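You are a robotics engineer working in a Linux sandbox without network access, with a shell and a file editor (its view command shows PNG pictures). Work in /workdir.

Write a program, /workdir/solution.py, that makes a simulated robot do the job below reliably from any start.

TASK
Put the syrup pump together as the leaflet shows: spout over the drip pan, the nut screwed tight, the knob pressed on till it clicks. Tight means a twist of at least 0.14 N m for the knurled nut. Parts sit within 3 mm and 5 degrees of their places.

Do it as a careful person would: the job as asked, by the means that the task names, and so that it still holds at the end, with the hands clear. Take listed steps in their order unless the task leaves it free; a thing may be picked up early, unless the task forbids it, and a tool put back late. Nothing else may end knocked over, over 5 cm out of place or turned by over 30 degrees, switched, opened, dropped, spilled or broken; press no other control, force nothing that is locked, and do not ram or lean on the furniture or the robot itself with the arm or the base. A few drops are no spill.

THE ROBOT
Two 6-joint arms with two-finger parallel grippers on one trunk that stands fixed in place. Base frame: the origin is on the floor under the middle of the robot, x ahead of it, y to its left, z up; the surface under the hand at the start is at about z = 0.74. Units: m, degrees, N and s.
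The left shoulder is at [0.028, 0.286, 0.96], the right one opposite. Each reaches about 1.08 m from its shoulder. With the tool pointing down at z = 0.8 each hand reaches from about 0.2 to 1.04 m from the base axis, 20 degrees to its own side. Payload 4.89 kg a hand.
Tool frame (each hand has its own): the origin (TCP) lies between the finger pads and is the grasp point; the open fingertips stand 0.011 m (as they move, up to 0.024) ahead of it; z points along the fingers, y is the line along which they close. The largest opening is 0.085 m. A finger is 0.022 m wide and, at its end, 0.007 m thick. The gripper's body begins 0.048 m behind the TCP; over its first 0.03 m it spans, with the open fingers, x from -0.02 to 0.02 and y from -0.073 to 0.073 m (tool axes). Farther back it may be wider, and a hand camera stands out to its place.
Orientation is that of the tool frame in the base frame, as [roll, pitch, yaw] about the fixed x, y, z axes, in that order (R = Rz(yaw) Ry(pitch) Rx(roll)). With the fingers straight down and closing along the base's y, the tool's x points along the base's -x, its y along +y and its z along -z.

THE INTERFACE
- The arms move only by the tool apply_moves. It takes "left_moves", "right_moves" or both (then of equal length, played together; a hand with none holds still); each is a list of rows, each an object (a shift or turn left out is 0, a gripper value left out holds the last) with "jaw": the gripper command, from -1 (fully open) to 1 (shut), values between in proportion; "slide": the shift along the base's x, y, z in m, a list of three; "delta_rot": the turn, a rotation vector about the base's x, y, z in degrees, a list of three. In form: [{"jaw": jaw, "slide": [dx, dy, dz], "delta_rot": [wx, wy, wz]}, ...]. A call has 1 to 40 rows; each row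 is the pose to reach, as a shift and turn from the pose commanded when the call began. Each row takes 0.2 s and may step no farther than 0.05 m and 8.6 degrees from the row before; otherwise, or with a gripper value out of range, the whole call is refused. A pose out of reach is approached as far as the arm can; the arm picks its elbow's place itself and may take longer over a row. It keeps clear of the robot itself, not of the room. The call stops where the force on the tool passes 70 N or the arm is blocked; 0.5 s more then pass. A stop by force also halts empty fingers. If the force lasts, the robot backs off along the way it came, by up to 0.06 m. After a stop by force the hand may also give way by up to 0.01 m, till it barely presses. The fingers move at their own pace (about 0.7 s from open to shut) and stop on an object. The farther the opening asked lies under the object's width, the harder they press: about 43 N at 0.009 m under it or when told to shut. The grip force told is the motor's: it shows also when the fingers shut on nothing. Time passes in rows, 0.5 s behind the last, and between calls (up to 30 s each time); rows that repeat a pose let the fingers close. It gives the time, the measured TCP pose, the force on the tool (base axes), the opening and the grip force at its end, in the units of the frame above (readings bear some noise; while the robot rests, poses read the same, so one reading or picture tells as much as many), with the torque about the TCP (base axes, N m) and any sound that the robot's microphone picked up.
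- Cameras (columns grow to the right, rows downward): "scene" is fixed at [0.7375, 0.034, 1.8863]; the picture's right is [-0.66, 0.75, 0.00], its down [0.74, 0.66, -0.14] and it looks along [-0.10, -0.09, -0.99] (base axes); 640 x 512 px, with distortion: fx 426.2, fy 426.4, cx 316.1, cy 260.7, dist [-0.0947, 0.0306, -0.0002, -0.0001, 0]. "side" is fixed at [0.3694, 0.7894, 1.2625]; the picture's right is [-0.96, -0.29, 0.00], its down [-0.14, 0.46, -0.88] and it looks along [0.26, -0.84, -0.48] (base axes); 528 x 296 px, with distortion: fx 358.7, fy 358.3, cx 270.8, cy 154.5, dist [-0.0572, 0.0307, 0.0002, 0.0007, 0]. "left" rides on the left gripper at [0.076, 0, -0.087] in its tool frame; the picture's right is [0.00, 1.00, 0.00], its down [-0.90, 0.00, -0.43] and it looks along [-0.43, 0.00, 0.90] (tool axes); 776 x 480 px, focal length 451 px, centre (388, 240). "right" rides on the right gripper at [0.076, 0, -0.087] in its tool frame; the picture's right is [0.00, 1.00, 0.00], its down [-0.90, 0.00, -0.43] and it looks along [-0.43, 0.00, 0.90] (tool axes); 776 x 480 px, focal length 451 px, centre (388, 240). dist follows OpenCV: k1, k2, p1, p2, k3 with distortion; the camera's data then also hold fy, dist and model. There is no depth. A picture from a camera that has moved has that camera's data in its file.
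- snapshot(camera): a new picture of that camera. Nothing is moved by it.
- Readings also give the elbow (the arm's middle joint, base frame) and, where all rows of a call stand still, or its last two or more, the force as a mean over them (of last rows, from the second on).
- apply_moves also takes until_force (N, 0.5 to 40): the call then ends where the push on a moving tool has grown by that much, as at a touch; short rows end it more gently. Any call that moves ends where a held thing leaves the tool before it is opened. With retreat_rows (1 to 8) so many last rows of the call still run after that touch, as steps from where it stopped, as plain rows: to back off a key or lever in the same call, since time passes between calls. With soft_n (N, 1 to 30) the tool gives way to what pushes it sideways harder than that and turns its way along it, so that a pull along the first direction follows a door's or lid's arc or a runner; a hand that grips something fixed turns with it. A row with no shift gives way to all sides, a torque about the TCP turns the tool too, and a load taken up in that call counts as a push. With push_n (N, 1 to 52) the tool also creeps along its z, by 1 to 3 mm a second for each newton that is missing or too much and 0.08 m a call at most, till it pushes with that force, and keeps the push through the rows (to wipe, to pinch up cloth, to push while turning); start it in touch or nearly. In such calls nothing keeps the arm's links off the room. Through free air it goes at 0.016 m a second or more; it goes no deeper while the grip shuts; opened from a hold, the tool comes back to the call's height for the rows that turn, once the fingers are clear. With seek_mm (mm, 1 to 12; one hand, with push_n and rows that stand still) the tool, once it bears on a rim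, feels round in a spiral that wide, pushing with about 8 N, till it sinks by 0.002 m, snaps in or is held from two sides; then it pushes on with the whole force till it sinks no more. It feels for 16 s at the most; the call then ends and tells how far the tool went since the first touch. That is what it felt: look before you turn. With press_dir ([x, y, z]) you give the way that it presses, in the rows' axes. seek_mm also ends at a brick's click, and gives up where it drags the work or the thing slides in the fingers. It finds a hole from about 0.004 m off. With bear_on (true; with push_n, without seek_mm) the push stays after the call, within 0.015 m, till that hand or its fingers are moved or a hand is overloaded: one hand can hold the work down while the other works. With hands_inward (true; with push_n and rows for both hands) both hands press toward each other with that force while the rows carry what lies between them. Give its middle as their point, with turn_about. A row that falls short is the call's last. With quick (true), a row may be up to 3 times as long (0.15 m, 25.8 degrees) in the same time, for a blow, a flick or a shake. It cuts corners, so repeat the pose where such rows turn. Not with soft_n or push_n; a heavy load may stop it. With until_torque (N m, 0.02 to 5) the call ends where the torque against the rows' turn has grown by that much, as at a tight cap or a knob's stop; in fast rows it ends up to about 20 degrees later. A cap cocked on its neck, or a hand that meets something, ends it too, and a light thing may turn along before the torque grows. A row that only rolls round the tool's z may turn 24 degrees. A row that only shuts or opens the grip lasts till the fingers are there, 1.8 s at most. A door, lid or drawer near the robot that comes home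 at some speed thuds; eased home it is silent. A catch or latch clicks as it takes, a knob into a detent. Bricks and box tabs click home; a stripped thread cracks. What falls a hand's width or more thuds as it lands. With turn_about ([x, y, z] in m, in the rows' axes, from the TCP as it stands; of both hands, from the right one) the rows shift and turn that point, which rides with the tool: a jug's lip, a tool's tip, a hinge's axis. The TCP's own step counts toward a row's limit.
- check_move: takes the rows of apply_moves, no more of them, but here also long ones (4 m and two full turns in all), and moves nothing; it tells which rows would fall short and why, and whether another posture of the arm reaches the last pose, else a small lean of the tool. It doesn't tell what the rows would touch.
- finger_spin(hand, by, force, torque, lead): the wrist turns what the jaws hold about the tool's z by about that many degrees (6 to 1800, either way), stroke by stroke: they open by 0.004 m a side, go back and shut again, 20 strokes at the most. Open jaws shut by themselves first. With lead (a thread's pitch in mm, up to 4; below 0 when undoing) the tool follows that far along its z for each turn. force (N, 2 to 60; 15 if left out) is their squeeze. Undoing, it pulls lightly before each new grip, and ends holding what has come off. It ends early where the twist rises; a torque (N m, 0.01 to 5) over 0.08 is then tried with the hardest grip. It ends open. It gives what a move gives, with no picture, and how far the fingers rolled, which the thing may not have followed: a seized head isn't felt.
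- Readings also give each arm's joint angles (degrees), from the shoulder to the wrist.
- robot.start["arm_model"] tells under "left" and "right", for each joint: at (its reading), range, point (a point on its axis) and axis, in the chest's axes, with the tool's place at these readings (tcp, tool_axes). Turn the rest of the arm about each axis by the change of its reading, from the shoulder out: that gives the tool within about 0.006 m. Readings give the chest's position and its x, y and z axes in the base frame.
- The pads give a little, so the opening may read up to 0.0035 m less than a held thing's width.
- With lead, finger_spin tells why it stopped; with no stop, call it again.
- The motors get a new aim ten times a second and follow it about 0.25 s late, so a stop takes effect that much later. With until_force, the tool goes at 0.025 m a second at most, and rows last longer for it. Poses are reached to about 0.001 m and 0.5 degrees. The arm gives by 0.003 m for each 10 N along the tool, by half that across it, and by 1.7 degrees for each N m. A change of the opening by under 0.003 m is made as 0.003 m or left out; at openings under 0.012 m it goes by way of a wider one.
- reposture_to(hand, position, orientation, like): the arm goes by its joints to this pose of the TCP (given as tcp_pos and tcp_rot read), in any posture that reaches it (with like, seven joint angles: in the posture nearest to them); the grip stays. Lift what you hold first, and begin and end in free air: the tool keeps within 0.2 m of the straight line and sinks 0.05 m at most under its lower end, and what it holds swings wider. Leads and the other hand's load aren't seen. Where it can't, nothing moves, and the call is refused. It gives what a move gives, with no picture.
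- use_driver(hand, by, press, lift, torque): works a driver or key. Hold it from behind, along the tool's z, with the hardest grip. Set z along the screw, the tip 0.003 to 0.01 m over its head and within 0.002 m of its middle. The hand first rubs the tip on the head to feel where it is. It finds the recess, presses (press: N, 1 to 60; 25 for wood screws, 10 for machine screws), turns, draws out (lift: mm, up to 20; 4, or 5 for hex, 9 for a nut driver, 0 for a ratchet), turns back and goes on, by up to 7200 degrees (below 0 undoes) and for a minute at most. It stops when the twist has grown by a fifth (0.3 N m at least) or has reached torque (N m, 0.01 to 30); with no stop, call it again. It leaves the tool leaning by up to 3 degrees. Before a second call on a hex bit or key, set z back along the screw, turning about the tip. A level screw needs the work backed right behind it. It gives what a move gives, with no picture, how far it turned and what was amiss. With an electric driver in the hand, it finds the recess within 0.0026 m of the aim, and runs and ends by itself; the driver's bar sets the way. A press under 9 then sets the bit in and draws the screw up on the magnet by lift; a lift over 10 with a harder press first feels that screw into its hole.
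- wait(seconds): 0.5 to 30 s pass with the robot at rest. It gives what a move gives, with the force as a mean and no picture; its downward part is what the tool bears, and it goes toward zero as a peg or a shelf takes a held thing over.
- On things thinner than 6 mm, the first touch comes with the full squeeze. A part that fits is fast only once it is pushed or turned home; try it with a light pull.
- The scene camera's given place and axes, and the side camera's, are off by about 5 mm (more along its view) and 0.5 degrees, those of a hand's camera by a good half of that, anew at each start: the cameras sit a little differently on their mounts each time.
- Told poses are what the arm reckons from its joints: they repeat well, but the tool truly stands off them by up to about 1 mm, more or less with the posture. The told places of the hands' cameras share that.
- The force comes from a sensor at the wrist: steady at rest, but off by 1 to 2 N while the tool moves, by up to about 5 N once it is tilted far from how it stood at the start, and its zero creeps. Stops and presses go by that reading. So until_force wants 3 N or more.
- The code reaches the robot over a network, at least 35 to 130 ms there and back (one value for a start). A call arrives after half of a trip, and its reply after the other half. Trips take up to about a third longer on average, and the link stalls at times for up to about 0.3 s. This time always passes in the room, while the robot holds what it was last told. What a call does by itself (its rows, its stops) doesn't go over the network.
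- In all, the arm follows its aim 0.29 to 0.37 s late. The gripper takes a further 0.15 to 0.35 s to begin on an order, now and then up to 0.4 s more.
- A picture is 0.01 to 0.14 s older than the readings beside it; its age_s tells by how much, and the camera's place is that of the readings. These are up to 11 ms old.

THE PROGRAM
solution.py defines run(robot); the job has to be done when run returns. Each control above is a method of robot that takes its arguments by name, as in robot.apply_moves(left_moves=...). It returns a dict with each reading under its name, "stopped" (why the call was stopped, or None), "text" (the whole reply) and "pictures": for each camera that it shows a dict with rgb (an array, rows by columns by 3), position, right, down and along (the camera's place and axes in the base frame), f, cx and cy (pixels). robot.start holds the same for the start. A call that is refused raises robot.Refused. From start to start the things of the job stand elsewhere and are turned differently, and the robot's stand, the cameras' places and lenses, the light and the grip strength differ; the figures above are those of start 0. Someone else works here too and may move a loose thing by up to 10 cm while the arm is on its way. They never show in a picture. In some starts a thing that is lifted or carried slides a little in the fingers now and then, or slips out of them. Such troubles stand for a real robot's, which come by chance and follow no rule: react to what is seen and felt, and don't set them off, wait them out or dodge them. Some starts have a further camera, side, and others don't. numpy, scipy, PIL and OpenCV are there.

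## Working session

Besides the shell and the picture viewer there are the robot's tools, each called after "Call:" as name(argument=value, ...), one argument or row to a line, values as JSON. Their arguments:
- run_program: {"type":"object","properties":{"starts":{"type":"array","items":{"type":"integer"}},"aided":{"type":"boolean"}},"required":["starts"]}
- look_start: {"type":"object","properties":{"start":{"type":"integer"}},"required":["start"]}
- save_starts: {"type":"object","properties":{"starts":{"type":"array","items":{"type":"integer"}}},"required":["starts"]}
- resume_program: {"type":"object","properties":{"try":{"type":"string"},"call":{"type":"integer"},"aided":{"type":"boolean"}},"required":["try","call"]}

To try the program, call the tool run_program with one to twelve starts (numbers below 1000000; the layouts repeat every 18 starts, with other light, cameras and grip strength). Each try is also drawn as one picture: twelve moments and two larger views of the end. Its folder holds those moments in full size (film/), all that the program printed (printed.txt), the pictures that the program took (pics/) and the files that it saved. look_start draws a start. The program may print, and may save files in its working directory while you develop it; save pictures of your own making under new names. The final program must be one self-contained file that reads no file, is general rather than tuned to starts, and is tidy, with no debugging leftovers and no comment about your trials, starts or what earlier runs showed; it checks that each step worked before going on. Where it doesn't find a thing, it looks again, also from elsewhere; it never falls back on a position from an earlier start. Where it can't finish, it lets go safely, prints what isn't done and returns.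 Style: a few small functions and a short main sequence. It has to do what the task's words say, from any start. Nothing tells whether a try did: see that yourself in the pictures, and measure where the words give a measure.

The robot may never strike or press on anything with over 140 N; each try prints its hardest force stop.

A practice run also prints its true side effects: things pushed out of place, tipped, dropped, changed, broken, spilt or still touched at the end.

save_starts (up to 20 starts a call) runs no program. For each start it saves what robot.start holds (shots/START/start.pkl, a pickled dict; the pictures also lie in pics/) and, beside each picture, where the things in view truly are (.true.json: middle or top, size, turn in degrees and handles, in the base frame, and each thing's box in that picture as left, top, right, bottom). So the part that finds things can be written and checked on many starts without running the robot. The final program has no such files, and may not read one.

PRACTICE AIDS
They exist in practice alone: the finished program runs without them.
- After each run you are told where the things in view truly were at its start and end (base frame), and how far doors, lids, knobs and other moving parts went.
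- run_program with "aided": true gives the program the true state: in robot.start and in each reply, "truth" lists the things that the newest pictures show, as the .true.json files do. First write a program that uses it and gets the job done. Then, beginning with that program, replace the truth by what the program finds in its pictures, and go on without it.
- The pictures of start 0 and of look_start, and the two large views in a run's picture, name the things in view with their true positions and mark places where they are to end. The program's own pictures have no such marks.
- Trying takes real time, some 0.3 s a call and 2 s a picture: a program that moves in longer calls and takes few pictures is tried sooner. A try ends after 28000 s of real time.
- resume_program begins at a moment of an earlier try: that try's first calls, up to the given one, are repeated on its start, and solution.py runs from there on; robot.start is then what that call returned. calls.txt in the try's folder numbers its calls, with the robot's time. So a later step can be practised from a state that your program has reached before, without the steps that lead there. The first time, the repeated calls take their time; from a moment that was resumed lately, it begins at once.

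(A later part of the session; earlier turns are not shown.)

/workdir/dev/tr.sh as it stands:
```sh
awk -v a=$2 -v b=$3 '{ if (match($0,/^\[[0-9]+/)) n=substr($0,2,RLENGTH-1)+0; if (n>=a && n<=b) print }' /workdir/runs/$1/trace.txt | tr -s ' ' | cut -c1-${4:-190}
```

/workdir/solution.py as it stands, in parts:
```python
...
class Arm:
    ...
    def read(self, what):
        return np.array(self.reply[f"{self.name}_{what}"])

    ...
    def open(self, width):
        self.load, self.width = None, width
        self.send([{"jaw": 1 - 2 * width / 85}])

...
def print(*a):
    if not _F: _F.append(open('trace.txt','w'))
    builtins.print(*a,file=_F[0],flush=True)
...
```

```bash
cd /workdir && sh dev/tr.sh 038_start197 186 290 | cut -c1-170 | grep -v "housing\|leaflet\| stand " | head -30; sh dev/tr.sh 038_start200 235 290 | cut -c1-170 | grep -v "housing\|leaflet\| stand " | head -30
```

```text
[188 426s] locate 10.6 sh 0.79 moved 0.3mm 0.2d plunger [ 687.9 -160.5 749.1] yaw 0.3 tilt 90.7 ERR [-0.1 0.5 -0.9] yaw 95.0 tilt 90
[188 426s] PLAN plunger seat 11.0 left 12 [ -7. 0. 106.] lean 16 75
[197 455s] sight -0.9 sh 0.00 moved 0.0mm 0.0d body [689.9 -69.8 840.8] yaw 90.0 tilt 0.0 ERR [ 0.9 -0.8 -0.2] yaw -90.0 tilt 0
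[206 476s] pre 5.9 sh 0.67 moved 1.2mm 0.0d plunger [ 689.1 -160.9 749.1] yaw 0.2 tilt 90.6 ERR [ 1.1 0.1 -49.9] yaw 93.0 tilt 91
[208 477s] load 3.2 sh 0.48 moved 1.0mm 0.8d plunger [ 688.9 -160.1 799.5] yaw 3.4 tilt 91.4 ERR [0.9 0.9 0.5] yaw 93.0 tilt 91
[212 487s] load 3.8 sh 0.56 moved 0.7mm 0.1d plunger [740.1 -70.5 982. ] yaw -29.8 tilt 0.3 ERR [-0.9 0.5 -2. ] yaw -56.0 tilt 0
[219 494s] load 3.3 sh 0.53 moved 0.4mm 0.1d plunger [739.3 -69.6 966.4] yaw -30.3 tilt 0.6 ERR [-0.7 0.4 -1.6] yaw -56.0 tilt 0
[228 504s] press 17N steps 9 over floor 11.4 -> -0.4 side [0.3 0.3] peak [-1.8, -6.1, 5.4] end [ 1.2 0.1 3.1 0.02 -0.1 -0.03]
[230 lower ] STOPPED: stopped in row 2 (left hand): the held thing left the tool; the commanded pose is now the measured one
Looking whether it fell into its seat: the plunger left the fingers
[240 529s] inspect 8.3 sh 0.71 moved 3.8mm 5.7d plunger [745.1 -71. 921. ] yaw 89.8 tilt 5.7 ERR [-0.9 1. -2. ] yaw -55.0 tilt 6
[240 529s] inspect 8.9 sh 0.71 moved 0.9mm 0.3d body [690.7 -69.3 840.9] yaw 89.8 tilt 0.1 ERR [ 0.7 0.7 -0.1] yaw -90.0 tilt 0
[240 529s] inspect ('plunger',) -> 23.6
[274 583s] press 35N steps 23 over floor 27.6 -> -2.2 side [-0.1 -0.5] peak [0.6, -2.0, 28.0] end [ 1.8 0.1 6.2 0.06 -0.09 0.03]
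[282 594s] inspect 6.6 sh 0.73 moved 1.1mm 0.4d plunger [739.8 -69.4 896.6] yaw 89.9 tilt 0.4 ERR [-1.2 0.6 -1.4] yaw -55.0 tilt 0
[282 594s] inspect 10.0 sh 0.72 moved 1.6mm 0.3d body [689.6 -70.3 840.9] yaw 89.5 tilt 0.0 ERR [-0.4 -0.3 -0.1] yaw -90.0 tilt 0
[282 594s] inspect ('plunger',) -> -1.0
ABORT
calls 283 pictures 50 clock 594.4 cpu 222
[236 566s] pre 7.3 sh 0.70 moved 0.6mm 0.3d plunger [546.4 375.2 750.1] yaw -28.6 tilt 90.4 ERR [ 0.4 0.2 -49.9] yaw 59.0 tilt 90
[238 567s] load 3.6 sh 0.49 moved 1.6mm 2.0d plunger [546.4 375.1 800.7] yaw 140.4 tilt 88.3 ERR [0.4 0.1 0.7] yaw 59.0 tilt 90
[242 578s] load 5.5 sh 0.66 moved 1.5mm 0.1d plunger [ 791.1 -118.4 983.5] yaw -29.4 tilt 0.2 ERR [ 0.1 -0.4 -1.5] yaw 163.0 tilt 1
[249 584s] load 5.7 sh 0.66 moved 0.3mm 0.2d plunger [ 790.4 -118.7 967.9] yaw -29.5 tilt 0.5 ERR [-0.6 0.3 -1.1] yaw 163.0 tilt 1
[258 594s] press 17N steps 9 over floor 10.6 -> -0.9 side [-0.9 0.2] peak [1.2, -0.6, 8.4] end [ 0.2 -0.4 4.3 -0.1 -0.16 0. ]
[260 601s] lower True [-0. -1.4 2.9]
[265 605s] press 25N steps 5 over floor 5.5 -> 0.0 side [-0.5 -0.4] peak [1.7, -1.0, 15.2] end [ 0.2 -0.7 6.5 -0.16 -0.34 0.01]
[277 628s] inspect 5.8 sh 0.69 moved 1.4mm 0.2d plunger [ 789.7 -117.6 898.3] yaw 90.5 tilt 0.2 ERR [-0.3 1.4 0.3] yaw 164.0 tilt 0
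[277 628s] inspect 8.7 sh 0.69 moved 0.9mm 0.2d body [ 739.8 -118.2 842.7] yaw 89.9 tilt 0.0 ERR [0.8 0.8 1.7] yaw -90.0 tilt 0
[277 628s] inspect ('plunger',) -> -1.1
ABORT
calls 278 pictures 53 clock 627.9 cpu 212
```

```bash
cd /workdir && cat src/p[1-9]*.py > solution.py && cp solution.py /tmp/solution_039.py && python3 - <<'E'
import ast,re,collections
s=open('/workdir/solution.py').read(); t=ast.parse(s)
names=collections.Counter(re.findall(r'[A-Za-z_]\w*',s))
defs=[n.name for n in ast.walk(t) if isinstance(n,(ast.FunctionDef,ast.ClassDef))]+[a.asname or a.name for n in ast.walk(t) if isinstance(n,(ast.Import,ast.ImportFrom)) for a in n.names]+[x.id for n in t.body if isinstance(n,ast.Assign) for tt in n.targets for x in ast.walk(tt) if isinstance(x,ast.Name)]
print('unused',[d for d in defs if names[d]<2])
print('longest',sorted(((n.end_lineno-n.lineno+1,n.name) for n in ast.walk(t) if isinstance(n,ast.FunctionDef)),reverse=True)[:6], len(s.splitlines()))
E
grep -n -i -E "truth|open\(['\"]|pickle|trial|earlier|debug|print\(" solution.py; grep -n "#" solution.py; rm -rf __pycache__
```

```text
unused []
longest [(25, 'fit'), (20, 'take'), (20, 'route'), (20, 'plan_move'), (20, 'lower'), (18, 'next_move')] 1356
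1303:            print("Looking whether it fell into its seat:", trouble)
1343:            print("Trying again:", trouble)
1356:    print(f"Not fitted: {', '.join(missing)}." if missing else "The pump is put together.")
26:# ---------------------------------------------------------------- geometry
189:# ---------------------------------------------------------------- seeing
193:LIKELY, FAINT = 0.47, 0.33  # shares of a model's edges that a picture bears out
411:Look = namedtuple("Look", "colour sure slack turns")  # sure: a score that only the thing reaches
517:# ---------------------------------------------------------------- the arms
525:SPARE = 12  # mm by which the fingers open wider than what they take
526:GIVE = (0.3, 0.3, 0.45)  # mm by which the arm yields to each newton
749:        slides = (1.5, 6) if self.width > 5 else [1]  # too little shows of a jar held by its rim
760:# ---------------------------------------------------------------- choosing grips and viewpoints
765:HANDY = 0.55  # m ahead of the robot, where the hands turn most freely
766:ROOMY = 50  # mm, the opening with which the fingers go round a part in the pump
767:# Where the pads may take a part: its width there, the point, the ways round, a cost.
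912:# ---------------------------------------------------------------- keeping track of the things
914:# A part goes `depth` mm into the mouth of its base; the last `tight` mm are a close fit, and
915:# within the last `safe` mm it may be let go. It is felt in with `touch` N and pressed with `force`.
916:# In its seat it scores at least `seen`.
1110:# ---------------------------------------------------------------- the work
1112:TIGHT = 0.28  # N m, twice the least twist asked for
1113:SEATED = 4.5  # mm over its seat that a fitted part may seem to stand, the cameras' error included
1130:        for _ in range(6):  # a passing jolt stops the hand too; only a lasting force ends the push
1152:    if name == "plunger" and pose[2, 2] > 0.95:  # leaning, it would jam in its socket
```

Call:
run_program(
  starts=[204,205,206,207,208,209,210,211,212,213,214,215],
)

```text
start 204: the program ran to its end; ended at 1143 s after 525 calls; force stops 0; side effects: none; picture: runs/039_start204/film.png
truly, at the start (base frame, m): syrup jar middle [0.884, 0.245, 0.79], turned -111.0 degrees; pump body middle [0.793, 0.158, 0.766], turned 78.0 degrees; plunger middle [0.778, -0.314, 0.805], turned -62.0 degrees; knurled nut middle [0.638, 0.164, 0.749], turned 173.0 degrees; pump knob middle [0.685, -0.529, 0.754], turned 59.0 degrees; pump stand middle [0.755, -0.272, 0.79], turned -62.0 degrees
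truly, at the end (base frame, m): syrup jar middle [0.82, -0.07, 0.81], turned -91.0 degrees; pump body middle [0.789, -0.07, 0.841], turned -92.0 degrees; plunger middle [0.839, -0.071, 0.897], turned -89.0 degrees; knurled nut middle [0.84, -0.071, 0.902], turned -173.0 degrees; pump knob middle [0.839, -0.071, 0.957], turned -18.0 degrees
Trying again: the jar left the fingers
Trying again: the body left the fingers
Looking whether it fell into its seat: the plunger left the fingers
Trying again: the knob left the fingers
The pump is put together.

start 205: the program ran to its end; ended at 799 s after 382 calls; force stops 0; side effects: none; picture: runs/039_start205/film.png
truly, at the start (base frame, m): syrup jar middle [0.663, 0.127, 0.79], turned -27.0 degrees; pump body middle [0.534, -0.262, 0.766], turned -157.0 degrees; plunger middle [0.782, -0.293, 0.805], turned -94.0 degrees; knurled nut middle [0.659, 0.353, 0.749], turned 72.0 degrees; pump knob middle [0.697, -0.424, 0.754], turned 18.0 degrees; pump stand middle [0.785, -0.245, 0.79], turned -94.0 degrees
truly, at the end (base frame, m): syrup jar middle [0.72, -0.07, 0.81], turned -91.0 degrees; pump body middle [0.689, -0.069, 0.841], turned -92.0 degrees; plunger middle [0.74, -0.071, 0.897], turned 55.0 degrees; knurled nut middle [0.74, -0.071, 0.902], turned -106.0 degrees; pump knob middle [0.74, -0.071, 0.957], turned 139.0 degrees
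The pump is put together.

start 206: the program ran to its end; ended at 839 s after 416 calls; force stops 0; side effects: none; picture: runs/039_start206/film.png
truly, at the start (base frame, m): syrup jar middle [0.768, 0.194, 0.79], turned -173.0 degrees; pump body middle [0.631, -0.267, 0.766], turned -58.0 degrees; plunger middle [0.783, -0.297, 0.805], turned -93.0 degrees; knurled nut middle [0.656, 0.186, 0.749], turned 168.0 degrees; pump knob middle [0.614, -0.357, 0.754], turned 143.0 degrees; pump stand middle [0.786, -0.249, 0.79], turned -93.0 degrees
truly, at the end (base frame, m): syrup jar middle [0.72, -0.07, 0.81], turned 89.0 degrees; pump body middle [0.688, -0.069, 0.841], turned -92.0 degrees; plunger middle [0.739, -0.071, 0.897], turned -54.0 degrees; knurled nut middle [0.739, -0.071, 0.902], turned 46.0 degrees; pump knob middle [0.739, -0.071, 0.957], turned -98.0 degrees
The pump is put together.

start 207: the program ran to its end; ended at 803 s after 377 calls; force stops 0; side effects: none; picture: runs/039_start207/film.png
truly, at the start (base frame, m): syrup jar middle [0.714, 0.235, 0.79], turned -136.0 degrees; pump body middle [0.89, -0.05, 0.766], turned 142.0 degrees; plunger middle [0.755, -0.188, 0.805], turned -90.0 degrees; knurled nut middle [0.622, 0.14, 0.749], turned 88.0 degrees; pump knob middle [0.675, -0.261, 0.754], turned -166.0 degrees; pump stand middle [0.755, -0.14, 0.79], turned -90.0 degrees
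truly, at the end (base frame, m): syrup jar middle [0.72, 0.03, 0.81], turned -91.0 degrees; pump body middle [0.688, 0.031, 0.841], turned -92.0 degrees; plunger middle [0.739, 0.029, 0.897], turned -41.0 degrees; knurled nut middle [0.739, 0.029, 0.902], turned -124.0 degrees; pump knob middle [0.739, 0.029, 0.957], turned 163.0 degrees
The pump is put together.

start 208: the program ran to its end; ended at 746 s after 368 calls; force stops 0; side effects: none; picture: runs/039_start208/film.png
truly, at the start (base frame, m): syrup jar middle [0.397, -0.048, 0.79], turned 80.0 degrees; pump body middle [0.437, -0.165, 0.765], turned -99.0 degrees; plunger middle [0.694, -0.344, 0.805], turned -92.0 degrees; knurled nut middle [0.543, 0.058, 0.749], turned 146.0 degrees; pump knob middle [0.593, -0.424, 0.754], turned 40.0 degrees; pump stand middle [0.696, -0.296, 0.79], turned -92.0 degrees
truly, at the end (base frame, m): syrup jar middle [0.62, -0.12, 0.81], turned -90.0 degrees; pump body middle [0.589, -0.12, 0.841], turned -91.0 degrees; plunger middle [0.64, -0.12, 0.897], turned 48.0 degrees; knurled nut middle [0.64, -0.12, 0.902], turned 23.0 degrees; pump knob middle [0.64, -0.12, 0.957], turned -80.0 degrees
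The pump is put together.

start 209: the program ran to its end; ended at 985 s after 451 calls; force stops 0; side effects: none; picture: runs/039_start209/film.png
truly, at the start (base frame, m): syrup jar middle [0.632, 0.367, 0.79], turned 45.0 degrees; pump body middle [0.425, -0.296, 0.766], turned 7.0 degrees; plunger middle [0.584, -0.348, 0.805], turned -88.0 degrees; knurled nut middle [0.723, 0.067, 0.749], turned 0.0 degrees; pump knob middle [0.712, -0.443, 0.754], turned -151.0 degrees; pump stand middle [0.583, -0.3, 0.79], turned -88.0 degrees
truly, at the end (base frame, m): syrup jar middle [0.67, -0.12, 0.81], turned 89.0 degrees; pump body middle [0.638, -0.119, 0.841], turned -92.0 degrees; plunger middle [0.69, -0.121, 0.897], turned 91.0 degrees; knurled nut middle [0.689, -0.121, 0.902], turned 30.0 degrees; pump knob middle [0.69, -0.121, 0.957], turned 54.0 degrees
Looking whether it fell into its seat: the knob left the fingers
The pump is put together.

start 210: the program ran to its end; ended at 989 s after 459 calls; force stops 0; side effects: none; picture: runs/039_start210/film.png
truly, at the start (base frame, m): syrup jar middle [0.738, 0.258, 0.79], turned 55.0 degrees; pump body middle [0.998, 0.052, 0.766], turned 3.0 degrees; plunger middle [0.905, -0.271, 0.805], turned -70.0 degrees; knurled nut middle [0.851, 0.243, 0.749], turned -27.0 degrees; pump knob middle [0.75, -0.316, 0.754], turned 147.0 degrees; pump stand middle [0.889, -0.226, 0.79], turned -70.0 degrees
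truly, at the end (base frame, m): syrup jar middle [0.82, -0.02, 0.81], turned 89.0 degrees; pump body middle [0.788, -0.019, 0.841], turned -92.0 degrees; plunger middle [0.84, -0.021, 0.897], turned 3.0 degrees; knurled nut middle [0.839, -0.021, 0.902], turned -86.0 degrees; pump knob middle [0.84, -0.021, 0.957], turned 176.0 degrees
Trying again: the jar left the fingers
Trying again: the body left the fingers
Trying again: the body left the fingers
Trying again: the body left the fingers
The pump is put together.

start 211: the program ran to its end; ended at 1234 s after 578 calls; force stops 0; side effects: none; picture: runs/039_start211/film.png
truly, at the start (base frame, m): syrup jar middle [0.479, 0.334, 0.79], turned 127.0 degrees; pump body middle [0.597, -0.146, 0.766], turned -156.0 degrees; plunger middle [0.773, -0.167, 0.805], turned -89.0 degrees; knurled nut middle [0.76, 0.326, 0.749], turned 168.0 degrees; pump knob middle [0.47, -0.256, 0.754], turned 128.0 degrees; pump stand middle [0.772, -0.119, 0.79], turned -89.0 degrees
truly, at the end (base frame, m): syrup jar middle [0.67, 0.03, 0.81], turned 89.0 degrees; pump body middle [0.638, 0.031, 0.841], turned -92.0 degrees; plunger middle [0.69, 0.029, 0.897], turned -100.0 degrees; knurled nut middle [0.689, 0.029, 0.902], turned 165.0 degrees; pump knob middle [0.69, 0.03, 0.957], turned 98.0 degrees
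Looking whether it fell into its seat: the jar left the fingers
Trying again: the jar sits askew in the fingers
Trying again: the jar left the fingers
The pump is put together.

start 212: the program ran to its end; ended at 1049 s after 507 calls; force stops 0; side effects: none; picture: runs/039_start212/film.png
truly, at the start (base frame, m): syrup jar middle [0.803, 0.537, 0.79], turned 53.0 degrees; pump body middle [0.642, 0.119, 0.765], turned -76.0 degrees; plunger middle [0.946, -0.059, 0.805], turned -121.0 degrees; knurled nut middle [0.761, 0.37, 0.749], turned -165.0 degrees; pump knob middle [0.868, -0.245, 0.754], turned -161.0 degrees
truly, at the end (base frame, m): syrup jar middle [0.82, 0.08, 0.81], turned -91.0 degrees; pump body middle [0.789, 0.081, 0.841], turned -92.0 degrees; plunger middle [0.84, 0.079, 0.897], turned -111.0 degrees; knurled nut middle [0.84, 0.079, 0.902], turned -142.0 degrees; pump knob middle [0.84, 0.079, 0.957], turned 59.0 degrees
Trying again: the fingers missed the nut
Looking whether it fell into its seat: the nut left the fingers
Looking whether it fell into its seat: the knob left the fingers
The pump is put together.

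start 213: the program ran to its end; ended at 898 s after 442 calls; force stops 0; side effects: none; picture: runs/039_start213/film.png
truly, at the start (base frame, m): syrup jar middle [0.761, 0.296, 0.79], turned -73.0 degrees; pump body middle [0.737, -0.129, 0.821], turned 165.0 degrees; plunger middle [0.805, -0.288, 0.805], turned -90.0 degrees; knurled nut middle [0.557, 0.204, 0.749], turned 64.0 degrees; pump knob middle [0.838, -0.434, 0.754], turned 113.0 degrees; pump stand middle [0.805, -0.24, 0.79], turned -90.0 degrees
truly, at the end (base frame, m): syrup jar middle [0.77, -0.07, 0.81], turned -91.0 degrees; pump body middle [0.738, -0.069, 0.841], turned -92.0 degrees; plunger middle [0.789, -0.071, 0.897], turned -151.0 degrees; knurled nut middle [0.789, -0.071, 0.902], turned 49.0 degrees; pump knob middle [0.789, -0.071, 0.957], turned 114.0 degrees
Looking whether it fell into its seat: the nut left the fingers
The pump is put together.

start 214: the program ran to its end; ended at 783 s after 376 calls; force stops 0; side effects: none; picture: runs/039_start214/film.png
truly, at the start (base frame, m): syrup jar middle [0.748, 0.195, 0.79], turned 84.0 degrees; pump body middle [0.751, -0.307, 0.766], turned -112.0 degrees; plunger middle [0.884, -0.167, 0.805], turned -64.0 degrees; knurled nut middle [0.714, 0.352, 0.749], turned -52.0 degrees; pump knob middle [0.555, -0.112, 0.754], turned -177.0 degrees; pump stand middle [0.863, -0.124, 0.79], turned -64.0 degrees
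truly, at the end (base frame, m): syrup jar middle [0.72, -0.02, 0.81], turned 89.0 degrees; pump body middle [0.689, -0.019, 0.841], turned -92.0 degrees; plunger middle [0.74, -0.021, 0.897], turned -24.0 degrees; knurled nut middle [0.74, -0.021, 0.902], turned 66.0 degrees; pump knob middle [0.74, -0.021, 0.957], turned 63.0 degrees
The pump is put together.

start 215: the program ran to its end; ended at 772 s after 371 calls; force stops 0; side effects: none; picture: runs/039_start215/film.png
truly, at the start (base frame, m): syrup jar middle [0.684, 0.315, 0.79], turned 89.0 degrees; pump body middle [0.834, -0.136, 0.807], turned -163.0 degrees; plunger middle [0.755, -0.288, 0.805], turned -90.0 degrees; knurled nut middle [0.71, 0.133, 0.749], turned 30.0 degrees; pump knob middle [0.65, -0.384, 0.754], turned -106.0 degrees; pump stand middle [0.755, -0.24, 0.79], turned -90.0 degrees; leaflet middle [1.043, -0.155, 0.873], turned -89.0 degrees
truly, at the end (base frame, m): syrup jar middle [0.72, -0.07, 0.81], turned 89.0 degrees; pump body middle [0.689, -0.07, 0.841], turned -91.0 degrees; plunger middle [0.74, -0.071, 0.897], turned -172.0 degrees; knurled nut middle [0.74, -0.071, 0.902], turned 148.0 degrees; pump knob middle [0.74, -0.071, 0.957], turned -16.0 degrees
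The pump is put together.
```

```bash
cd /workdir && cmp solution.py /tmp/solution_039.py && wc -l solution.py && ls runs | tail -14 && ls runs/039_start210 && cat runs/039_start210/printed.txt
```

```text
1356 solution.py
038_start202
038_start203
039_start204
039_start205
039_start206
039_start207
039_start208
039_start209
039_start210
039_start211
039_start212
039_start213
039_start214
039_start215
calls.txt
film
film.png
pics
printed.txt
solution.py
Trying again: the jar left the fingers
Trying again: the body left the fingers
Trying again: the body left the fingers
Trying again: the body left the fingers
The pump is put together.
```

View /workdir/runs/039_start210/film.png

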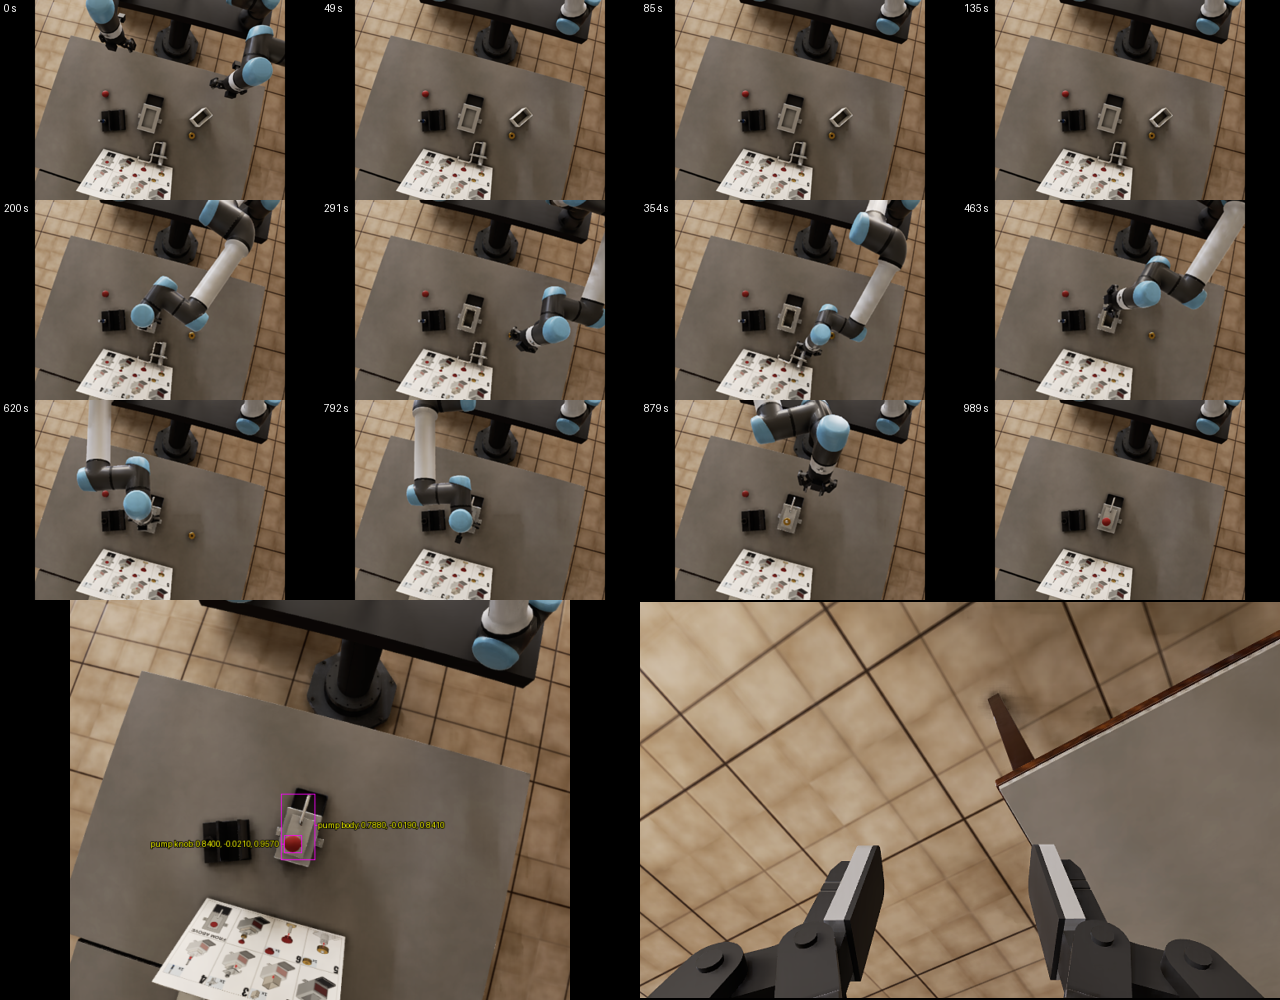

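Call:
run_program(
  starts=[216,217,218,219,220,221],
)

```text
start 216: the program ran to its end; ended at 868 s after 418 calls; force stops 0; side effects: none; picture: runs/040_start216/film.png
truly, at the start (base frame, m): syrup jar middle [0.633, 0.136, 0.79], turned -14.0 degrees; pump body middle [0.712, -0.427, 0.766], turned -15.0 degrees; plunger middle [0.647, -0.256, 0.805], turned -69.0 degrees; knurled nut middle [0.515, 0.292, 0.749], turned 163.0 degrees; pump knob middle [0.411, -0.365, 0.754], turned -57.0 degrees; pump stand middle [0.63, -0.211, 0.79], turned -69.0 degrees; leaflet middle [0.955, 0.123, 0.873], turned -96.0 degrees
truly, at the end (base frame, m): syrup jar middle [0.62, -0.02, 0.81], turned 89.0 degrees; pump body middle [0.589, -0.019, 0.841], turned -92.0 degrees; plunger middle [0.641, -0.021, 0.897], turned -110.0 degrees; knurled nut middle [0.641, -0.021, 0.902], turned 34.0 degrees; pump knob middle [0.641, -0.021, 0.957], turned -56.0 degrees
Trying again: the jar left the fingers
Looking whether it fell into its seat: the nut left the fingers
The pump is put together.

start 217: the program ran to its end; ended at 785 s after 382 calls; force stops 0; side effects: none; picture: runs/040_start217/film.png
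truly, at the start (base frame, m): syrup jar middle [0.837, 0.078, 0.79], turned 20.0 degrees; pump body middle [0.703, -0.175, 0.772], turned 167.0 degrees; plunger middle [0.79, -0.173, 0.806], turned -103.0 degrees; knurled nut middle [0.805, 0.188, 0.749], turned -164.0 degrees; pump knob middle [0.801, -0.308, 0.754], turned 17.0 degrees; pump stand middle [0.793, -0.123, 0.79], turned -103.0 degrees
truly, at the end (base frame, m): syrup jar middle [0.72, 0.08, 0.81], turned -91.0 degrees; pump body middle [0.689, 0.081, 0.841], turned -92.0 degrees; plunger middle [0.74, 0.079, 0.897], turned 111.0 degrees; knurled nut middle [0.74, 0.079, 0.902], turned 44.0 degrees; pump knob middle [0.74, 0.079, 0.957], turned 78.0 degrees
The pump is put together.

start 218: the program ran to its end; ended at 754 s after 379 calls; force stops 0; side effects: none; picture: runs/040_start218/film.png
truly, at the start (base frame, m): syrup jar middle [0.691, 0.046, 0.79], turned 74.0 degrees; pump body middle [0.881, 0.023, 0.766], turned -177.0 degrees; plunger middle [0.713, -0.334, 0.805], turned -76.0 degrees; knurled nut middle [0.57, 0.175, 0.749], turned 37.0 degrees; pump knob middle [0.642, -0.586, 0.754], turned -123.0 degrees; pump stand middle [0.702, -0.288, 0.79], turned -76.0 degrees
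truly, at the end (base frame, m): syrup jar middle [0.77, -0.12, 0.81], turned -91.0 degrees; pump body middle [0.739, -0.119, 0.841], turned -92.0 degrees; plunger middle [0.791, -0.121, 0.897], turned -160.0 degrees; knurled nut middle [0.79, -0.121, 0.902], turned 155.0 degrees; pump knob middle [0.791, -0.121, 0.957], turned -2.0 degrees
The pump is put together.

start 219: the program ran to its end; ended at 773 s after 393 calls; force stops 0; side effects: none; picture: runs/040_start219/film.png
truly, at the start (base frame, m): syrup jar middle [0.82, 0.186, 0.79], turned 71.0 degrees; pump body middle [0.821, 0.077, 0.766], turned 93.0 degrees; plunger middle [0.761, -0.277, 0.805], turned -71.0 degrees; knurled nut middle [0.826, 0.274, 0.749], turned 115.0 degrees; pump knob middle [0.957, -0.293, 0.754], turned -10.0 degrees; pump stand middle [0.745, -0.232, 0.79], turned -71.0 degrees
truly, at the end (base frame, m): syrup jar middle [0.82, -0.07, 0.81], turned 89.0 degrees; pump body middle [0.789, -0.069, 0.841], turned -92.0 degrees; plunger middle [0.84, -0.071, 0.897], turned 18.0 degrees; knurled nut middle [0.84, -0.071, 0.902], turned 53.0 degrees; pump knob middle [0.84, -0.071, 0.957], turned 21.0 degrees
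Trying again: the knob has been moved
The pump is put together.

start 220: the program ran to its end; ended at 866 s after 430 calls; force stops 0; side effects: none; picture: runs/040_start220/film.png
truly, at the start (base frame, m): syrup jar middle [0.743, 0.335, 0.79], turned 133.0 degrees; pump body middle [0.816, 0.225, 0.766], turned 142.0 degrees; plunger middle [0.806, -0.199, 0.805], turned -105.0 degrees; knurled nut middle [0.928, 0.489, 0.749], turned 55.0 degrees; pump knob middle [0.811, -0.318, 0.754], turned -4.0 degrees; pump stand middle [0.818, -0.153, 0.79], turned -105.0 degrees
truly, at the end (base frame, m): syrup jar middle [0.82, 0.03, 0.81], turned -91.0 degrees; pump body middle [0.789, 0.031, 0.841], turned -92.0 degrees; plunger middle [0.84, 0.029, 0.897], turned 23.0 degrees; knurled nut middle [0.84, 0.029, 0.902], turned -149.0 degrees; pump knob middle [0.84, 0.029, 0.957], turned -3.0 degrees
Trying again: the fingers missed the nut
The pump is put together.

start 221: the program ran to its end; ended at 790 s after 376 calls; force stops 0; side effects: none; picture: runs/040_start221/film.png
truly, at the start (base frame, m): syrup jar middle [0.908, 0.342, 0.79], turned 154.0 degrees; pump body middle [0.817, -0.273, 0.772], turned 63.0 degrees; plunger middle [0.882, -0.204, 0.806], turned -55.0 degrees; knurled nut middle [0.759, 0.212, 0.749], turned -10.0 degrees; pump knob middle [0.826, -0.541, 0.754], turned 18.0 degrees
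truly, at the end (base frame, m): syrup jar middle [0.77, -0.02, 0.81], turned -91.0 degrees; pump body middle [0.74, -0.019, 0.841], turned -92.0 degrees; plunger middle [0.791, -0.021, 0.897], turned 163.0 degrees; knurled nut middle [0.791, -0.021, 0.902], turned -136.0 degrees; pump knob middle [0.791, -0.021, 0.957], turned 48.0 degrees
The pump is put together.
```

View /workdir/runs/040_start216/film.png

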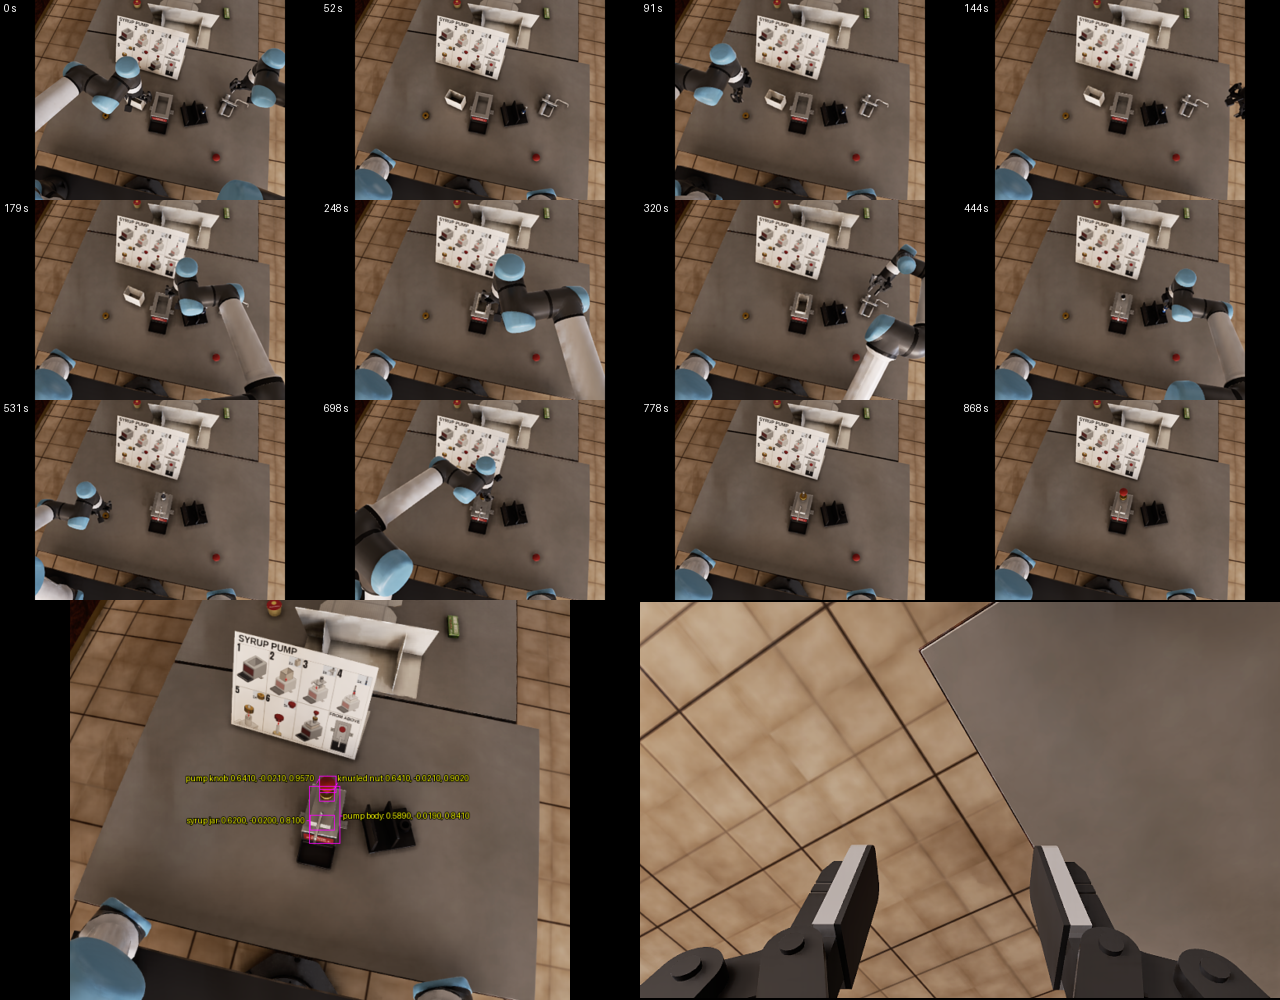

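```bash
cd /workdir && cmp solution.py runs/040_start216/solution.py && tail -60 runs/040_start216/calls.txt | cut -c1-220; grep -n "def \|TIGHT\|click" solution.py | sed -n 1,200p
```

```text
359 777.4 s apply_moves
360 777.5 s snapshot
361 781.0 s apply_moves
362 782.1 s wait
363 782.1 s snapshot
364 784.0 s apply_moves
365 785.1 s wait
366 785.2 s snapshot
367 793.6 s apply_moves
368 794.7 s wait
369 794.8 s snapshot
370 796.6 s apply_moves
371 797.7 s wait
372 797.8 s snapshot
373 800.3 s apply_moves
374 805.2 s apply_moves
375 806.3 s wait
376 806.4 s snapshot
377 807.7 s apply_moves
378 811.1 s apply_moves
379 813.3 s apply_moves
380 816.3 s apply_moves
381 817.4 s wait
382 817.5 s snapshot
383 823.4 s apply_moves
384 824.5 s apply_moves
385 825.6 s wait
386 825.7 s snapshot
387 827.5 s apply_moves
388 828.5 s apply_moves
389 829.5 s apply_moves
390 830.5 s apply_moves
391 831.5 s apply_moves
392 832.5 s wait
393 832.6 s snapshot
394 834.3 s apply_moves
395 835.2 s apply_moves
396 836.2 s apply_moves
397 837.2 s apply_moves
398 838.2 s apply_moves
399 839.1 s apply_moves
400 840.1 s apply_moves
401 841.1 s apply_moves
402 842.1 s apply_moves
403 843.0 s apply_moves
404 844.0 s apply_moves
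405 845.0 s apply_moves
406 846.0 s apply_moves
407 846.9 s apply_moves
408 847.9 s apply_moves
409 849.7 s apply_moves
410 851.7 s apply_moves
411 854.4 s apply_moves
412 855.4 s wait
413 855.5 s snapshot
414 857.4 s apply_moves
415 858.4 s wait
416 858.5 s snapshot
417 865.6 s apply_moves
418 867.8 s apply_moves
28:def frame(at=(0, 0, 0), turn=(0, 0, 0)):
34:def put(pose, points):
38:def put_each(poses, points):
42:def raised(pose, height):
46:def unit(vectors):
50:def turn_of(pose):
54:def line(a, b, radius=0, step=2.5):
61:def ring(radius, z, step=2.5):
67:def corners(half):
71:def cage(top, foot):
78:def box(x, y, z, colour=PLAIN, bore=(0, 0, 0), lean=0, step=10):
93:def rod(a, b, diameter, colour=PLAIN, bore=(0, 0), rims=(-1, 1), step=8):
108:def tube(bends, diameter, colour):
115:    def __init__(self, *solids):
127:    def distance(self, local, half):
133:    def gap(self, points):
139:    def span(self, start, ray, half):
148:    def hides(self, points, eye, margin=-0.2 * MM):
155:    def outline(self, eye, most=600):
201:    def __init__(self, picture, mount=np.eye(4)):
220:    def pixels(self, points):
226:    def point(self, pixel, height):
233:    def sample(self, image, points):
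237:    def table(self):
246:    def beside(self, shape, pose):
252:    def shows(self, points, screens=()):
259:    def outline(self, shape, pose, screens=(), most=600):
269:    def patches(self, shape, pose, screens=(), most=100):
278:    def marks(self, shape, pose, screens=()):
287:    def edges_near(self, pixels, normals, reach):
302:    def maps(self, shape, spot):
306:        def shrunk(image):
316:def displaced(guess, pivot, away):
320:def fit(views, shape, guess, slack, reaches, screens=(), pivot=None, start=np.zeros(6)):
328:    def posed(away):
347:def judge(views, shape, pose, screens=(), doubt=0):
362:def best_of(matches):
366:def refit(views, shape, guess, slack, screens=(), pivot=None):
381:def resting(shape, turn, spot):
386:def search(view, shape, spot, tried, radius):
403:def turns(headings, tilts=(0,), spins=(0,)):
425:def without(things, *names):
429:def only(things, name):
433:def screens_of(things):
437:def gap(points, things, radius=0):
448:def spots(view, name, things):
464:def under(name, pose):
468:def identify(views, name, spot, things, look, radius, reaches, count):
481:def guesses(view, name, things):
493:def recognise(views, name, spot, things):
510:def openness(views, jar):
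538:def fingertip(width):
544:def hand_shape(width, whole=True):
554:def mount_error(view, tool):
569:    def __init__(self, robot, name):
575:    def links(self, q):
585:    def joints(self, pose):
599:    def clearance(self, q, things, width, load=None):
607:    def stretch(self, pose):
613:    def strain(self, poses, things, width):
623:    def route(self, goal, things):
625:        def at_level(tool, level):
628:        def lowest(tool):
644:    def read(self, what):
648:    def pose(self):
653:    def held(self):
656:    def holding(self, place, height):
661:    def wrench(self):
664:    def send(self, rows, **options):
675:    def follow(self, poses, **options):
684:    def shift(self, goal, step=0.012, **options):
692:    def travel(self, goal, things):
704:    def poise(self, goal):
710:    def press(self, floor, most):
711:        """Presses down in steps, giving way sideways, to a height, a lasting force or a click."""
713:        while self.pose[2, 3] > floor[2, 3] and heights[-1] <= heights[-4] - 0.3 and not self.clicked():
721:    def clicked(self):
722:        return "snap" in self.heard or "click" in self.heard
724:    def shut(self):
729:    def open(self, width):
733:    def let_go(self):
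737:    def look(self):
743:    def check_load(self, things):
791:def cheapest(options):
795:def grip_at(point, roll, pitch, width, bite=11):
802:def grips(name):
817:def swept(tool, rise):
823:def slant(tool):
828:def plan_move(arms, name, things, goals, rise):
833:    def strain(arm, width, rise, *tool):
850:def shoves(skin, others):
866:def plan_shove(arms, name, things):
876:def plan_strokes(arms, place, things):
895:def viewpoints(arms, name, things, side):
927:def alike(name, pose):
935:    def __init__(self, robot):
939:    def park(self, but=None):
944:    def look_from(self, arm, pose):
951:    def overviews(self):
961:    def survey(self):
973:    def close_views(self, name, pose, side=(0, 0, 0)):
980:    def remeasure(self, views, names, slack):
987:    def sightings(self, name, known):
998:    def find_mouth(self, pose):
1005:    def locate(self, name):
1023:    def get_bearings(self):
1036:    def seat(self, name):
1042:    def height(self, name):
1051:    def inspect(self, name):
1064:    def sight(self, name, plan):
1074:    def in_the_way(self, name):
1076:        def room(pose, other, heights):
1084:    def free_spot(self, name, pose):
1093:    def plan_fitting(self, name, things):
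1097:    def plan_aside(self, name):
1106:    def due(self, name):
1112:TIGHT = 0.28  # N m, twice the least twist asked for
1118:def approach(bench, arm, tool, width):
1124:def shove(bench, name):
1137:def take(bench, name, plan):
1159:def put_down(bench, arm, place):
1166:def release(bench, arm):
1171:def straighten(arm, seat):
1180:def lower(bench, arm, seat, step):
1182:    def height():
1202:def insert(bench, name, plan):
1219:def hand_round(bench, name, height):
1232:def stroke(arm, axis, angle):
1242:            if arm.read("moment")[2] - slack > TIGHT:
1247:def screw(bench):
1260:def push_home(bench, name):
1272:def next_move(bench, name):
1292:def fetch(bench, name):
1312:def advance(bench, name):
1321:        fast = any(arm.clicked() for arm in bench.arms)
1325:def free_hands(bench):
1335:def persist(bench, action, *arguments):
1347:def run(robot):
```

```bash
cd /workdir && for d in runs/039_* runs/040_*; do echo "$d: $(tr '\n' '|' < $d/printed.txt)"; done; echo; cat runs/039_*/printed.txt runs/040_*/printed.txt | sort | uniq -c; sed -n 1228,1356p solution.py
```

```text
runs/039_start204: Trying again: the jar left the fingers|Trying again: the body left the fingers|Looking whether it fell into its seat: the plunger left the fingers|Trying again: the knob left the fingers|The pump is put together.|
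runs/039_start205: The pump is put together.|
runs/039_start206: The pump is put together.|
runs/039_start207: The pump is put together.|
runs/039_start208: The pump is put together.|
runs/039_start209: Looking whether it fell into its seat: the knob left the fingers|The pump is put together.|
runs/039_start210: Trying again: the jar left the fingers|Trying again: the body left the fingers|Trying again: the body left the fingers|Trying again: the body left the fingers|The pump is put together.|
runs/039_start211: Looking whether it fell into its seat: the jar left the fingers|Trying again: the jar sits askew in the fingers|Trying again: the jar left the fingers|The pump is put together.|
runs/039_start212: Trying again: the fingers missed the nut|Looking whether it fell into its seat: the nut left the fingers|Looking whether it fell into its seat: the knob left the fingers|The pump is put together.|
runs/039_start213: Looking whether it fell into its seat: the nut left the fingers|The pump is put together.|
runs/039_start214: The pump is put together.|
runs/039_start215: The pump is put together.|
runs/040_start216: Trying again: the jar left the fingers|Looking whether it fell into its seat: the nut left the fingers|The pump is put together.|
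runs/040_start217: The pump is put together.|
runs/040_start218: The pump is put together.|
runs/040_start219: Trying again: the knob has been moved|The pump is put together.|
runs/040_start220: Trying again: the fingers missed the nut|The pump is put together.|
runs/040_start221: The pump is put together.|

      1 Looking whether it fell into its seat: the jar left the fingers
      2 Looking whether it fell into its seat: the knob left the fingers
      3 Looking whether it fell into its seat: the nut left the fingers
      1 Looking whether it fell into its seat: the plunger left the fingers
     18 The pump is put together.
      4 Trying again: the body left the fingers
      2 Trying again: the fingers missed the nut
      4 Trying again: the jar left the fingers
      1 Trying again: the jar sits askew in the fingers
      1 Trying again: the knob has been moved
      1 Trying again: the knob left the fingers
    finally:
        arm.let_go()


def stroke(arm, axis, angle):
    """Turns the nut clockwise by up to an angle; tells whether it has come tight."""
    slack = arm.read("moment")[2]
    if abs(arm.shut() - 37.5) > 2.5:
        raise Mishap("the fingers missed the nut")
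    about = {"turn_about": [*(axis - arm.pose[:2, 3]), 0]}
    rows = [{"delta_rot": [0, 0, -turn]} for turn in range(8, angle - 23, 8)]
    if arm.send(rows, push_n=5, until_torque=0.15, **about, **DOWNWARD):
        for _ in range(14):
            arm.send([{"delta_rot": [0, 0, -2]}], **about)
            if arm.read("moment")[2] - slack > TIGHT:
                return True
    return False


def screw(bench):
    """Screws the nut down, stroke by stroke; tells whether it has come tight."""
    with hand_round(bench, "nut", 12) as (arm, run):
        for _ in range(2500 // (8 * len(run) - 32)):
            if stroke(arm, bench.things["nut"][:2, 3], 8 * len(run) - 8):
                return True
            arm.open(ROOMY)
            sunk = arm.pose[2, 3] - run[0][2, 3]
            turned = np.argmin([abs(arm.joints(tool) - arm.joints(arm.pose)).max() for tool in run])
            arm.follow([raised(tool, sunk) for tool in run[turned::-1]])
    return False


def push_home(bench, name):
    """Centres a part that stands proud by gripping it from two sides in turn, and presses it down."""
    with hand_round(bench, name, HOLDS[name][0][1][2]) as (arm, run):
        arm.shut()
        arm.open(ROOMY)
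        arm.follow(run[:12])
        arm.poise(run[:12][-1])
        arm.shut()
        arm.press(raised(arm.pose, -(bench.height(name) + 4) * MM), STEPS[name].force + 10)
    return True


def next_move(bench, name):
    """The part to move now, and how: to its seat if that can be done, or else something aside."""
    movers = bench.in_the_way(name)
    if not movers:
        plan = bench.plan_fitting(name, bench.things)
        if plan.arm:
            return name, plan, True
        loose = [part for part in without(bench.things, name, *bench.fitted) if part in STEPS]
        movers = [part for part in loose if bench.plan_fitting(name, without(bench.things, part)).arm]
        skin = put(bench.things[name], SHAPES[name].skin)
        movers += [name, *(part for part in loose if gap(skin, only(bench.things, part)) < 0.05)]
    for mover in movers:
        if mover != name:
            bench.locate(mover)
        plan = bench.plan_aside(mover)
        if plan.arm:
            return mover, plan, False
    return name, NO_PLAN, False


def fetch(bench, name):
    """Fits a loose part, or first moves what hinders that; tells whether it went to the pump."""
    bench.survey()
    bench.locate(name)
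    mover, plan, to_seat = next_move(bench, name)
    if to_seat:
        bench.sight(name, plan)
        take(bench, name, plan)
        try:
            insert(bench, name, plan)
        except Dropped as trouble:
            print("Looking whether it fell into its seat:", trouble)
    elif plan.arm:
        take(bench, mover, plan)
        put_down(bench, plan.arm, plan.goal)
    else:
        shove(bench, mover)
    return to_seat


def advance(bench, name):
    """Does the next thing that a part needs; tells whether it is now seen to be fitted."""
    if bench.height(name) > (SEATED if name in ("jar", "body") else STEPS[name].depth):
        if not fetch(bench, name):
            return False
        fast = name != "nut"
    else:
        fast = screw(bench) if name == "nut" else push_home(bench, name)
    if name == "knob":
        fast = any(arm.clicked() for arm in bench.arms)
    return bool(bench.inspect(name) < SEATED and fast)


def free_hands(bench):
    """Puts a part that is still in a hand back where it was, or else on a free spot."""
    for arm in (arm for arm in bench.arms if arm.load):
        name, _, place = arm.load
        way = [] if place is None else swept(arm.holding(place, 0), 0.1)
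        if not way or arm.strain(way, bench.things, arm.width + SPARE) == np.inf:
            place = resting(SHAPES[name], arm.held, bench.free_spot(name, arm.held))
        put_down(bench, arm, place)


def persist(bench, action, *arguments):
    """Repeats an action, with the hands emptied first, till it tells that it is done."""
    for _ in range(ATTEMPTS):
        try:
            free_hands(bench)
            if action(bench, *arguments) is not False:
                return True
        except (Mishap, bench.robot.Refused) as trouble:
            print("Trying again:", trouble)
    return False


def run(robot):
    bench = Bench(robot)
    if persist(bench, Bench.get_bearings):
        for name in STEPS:
            if not persist(bench, advance, name):
                break
            bench.fitted.append(name)
    persist(bench, Bench.park)
    missing = without(STEPS, *bench.fitted)
    print(f"Not fitted: {', '.join(missing)}." if missing else "The pump is put together.")
```

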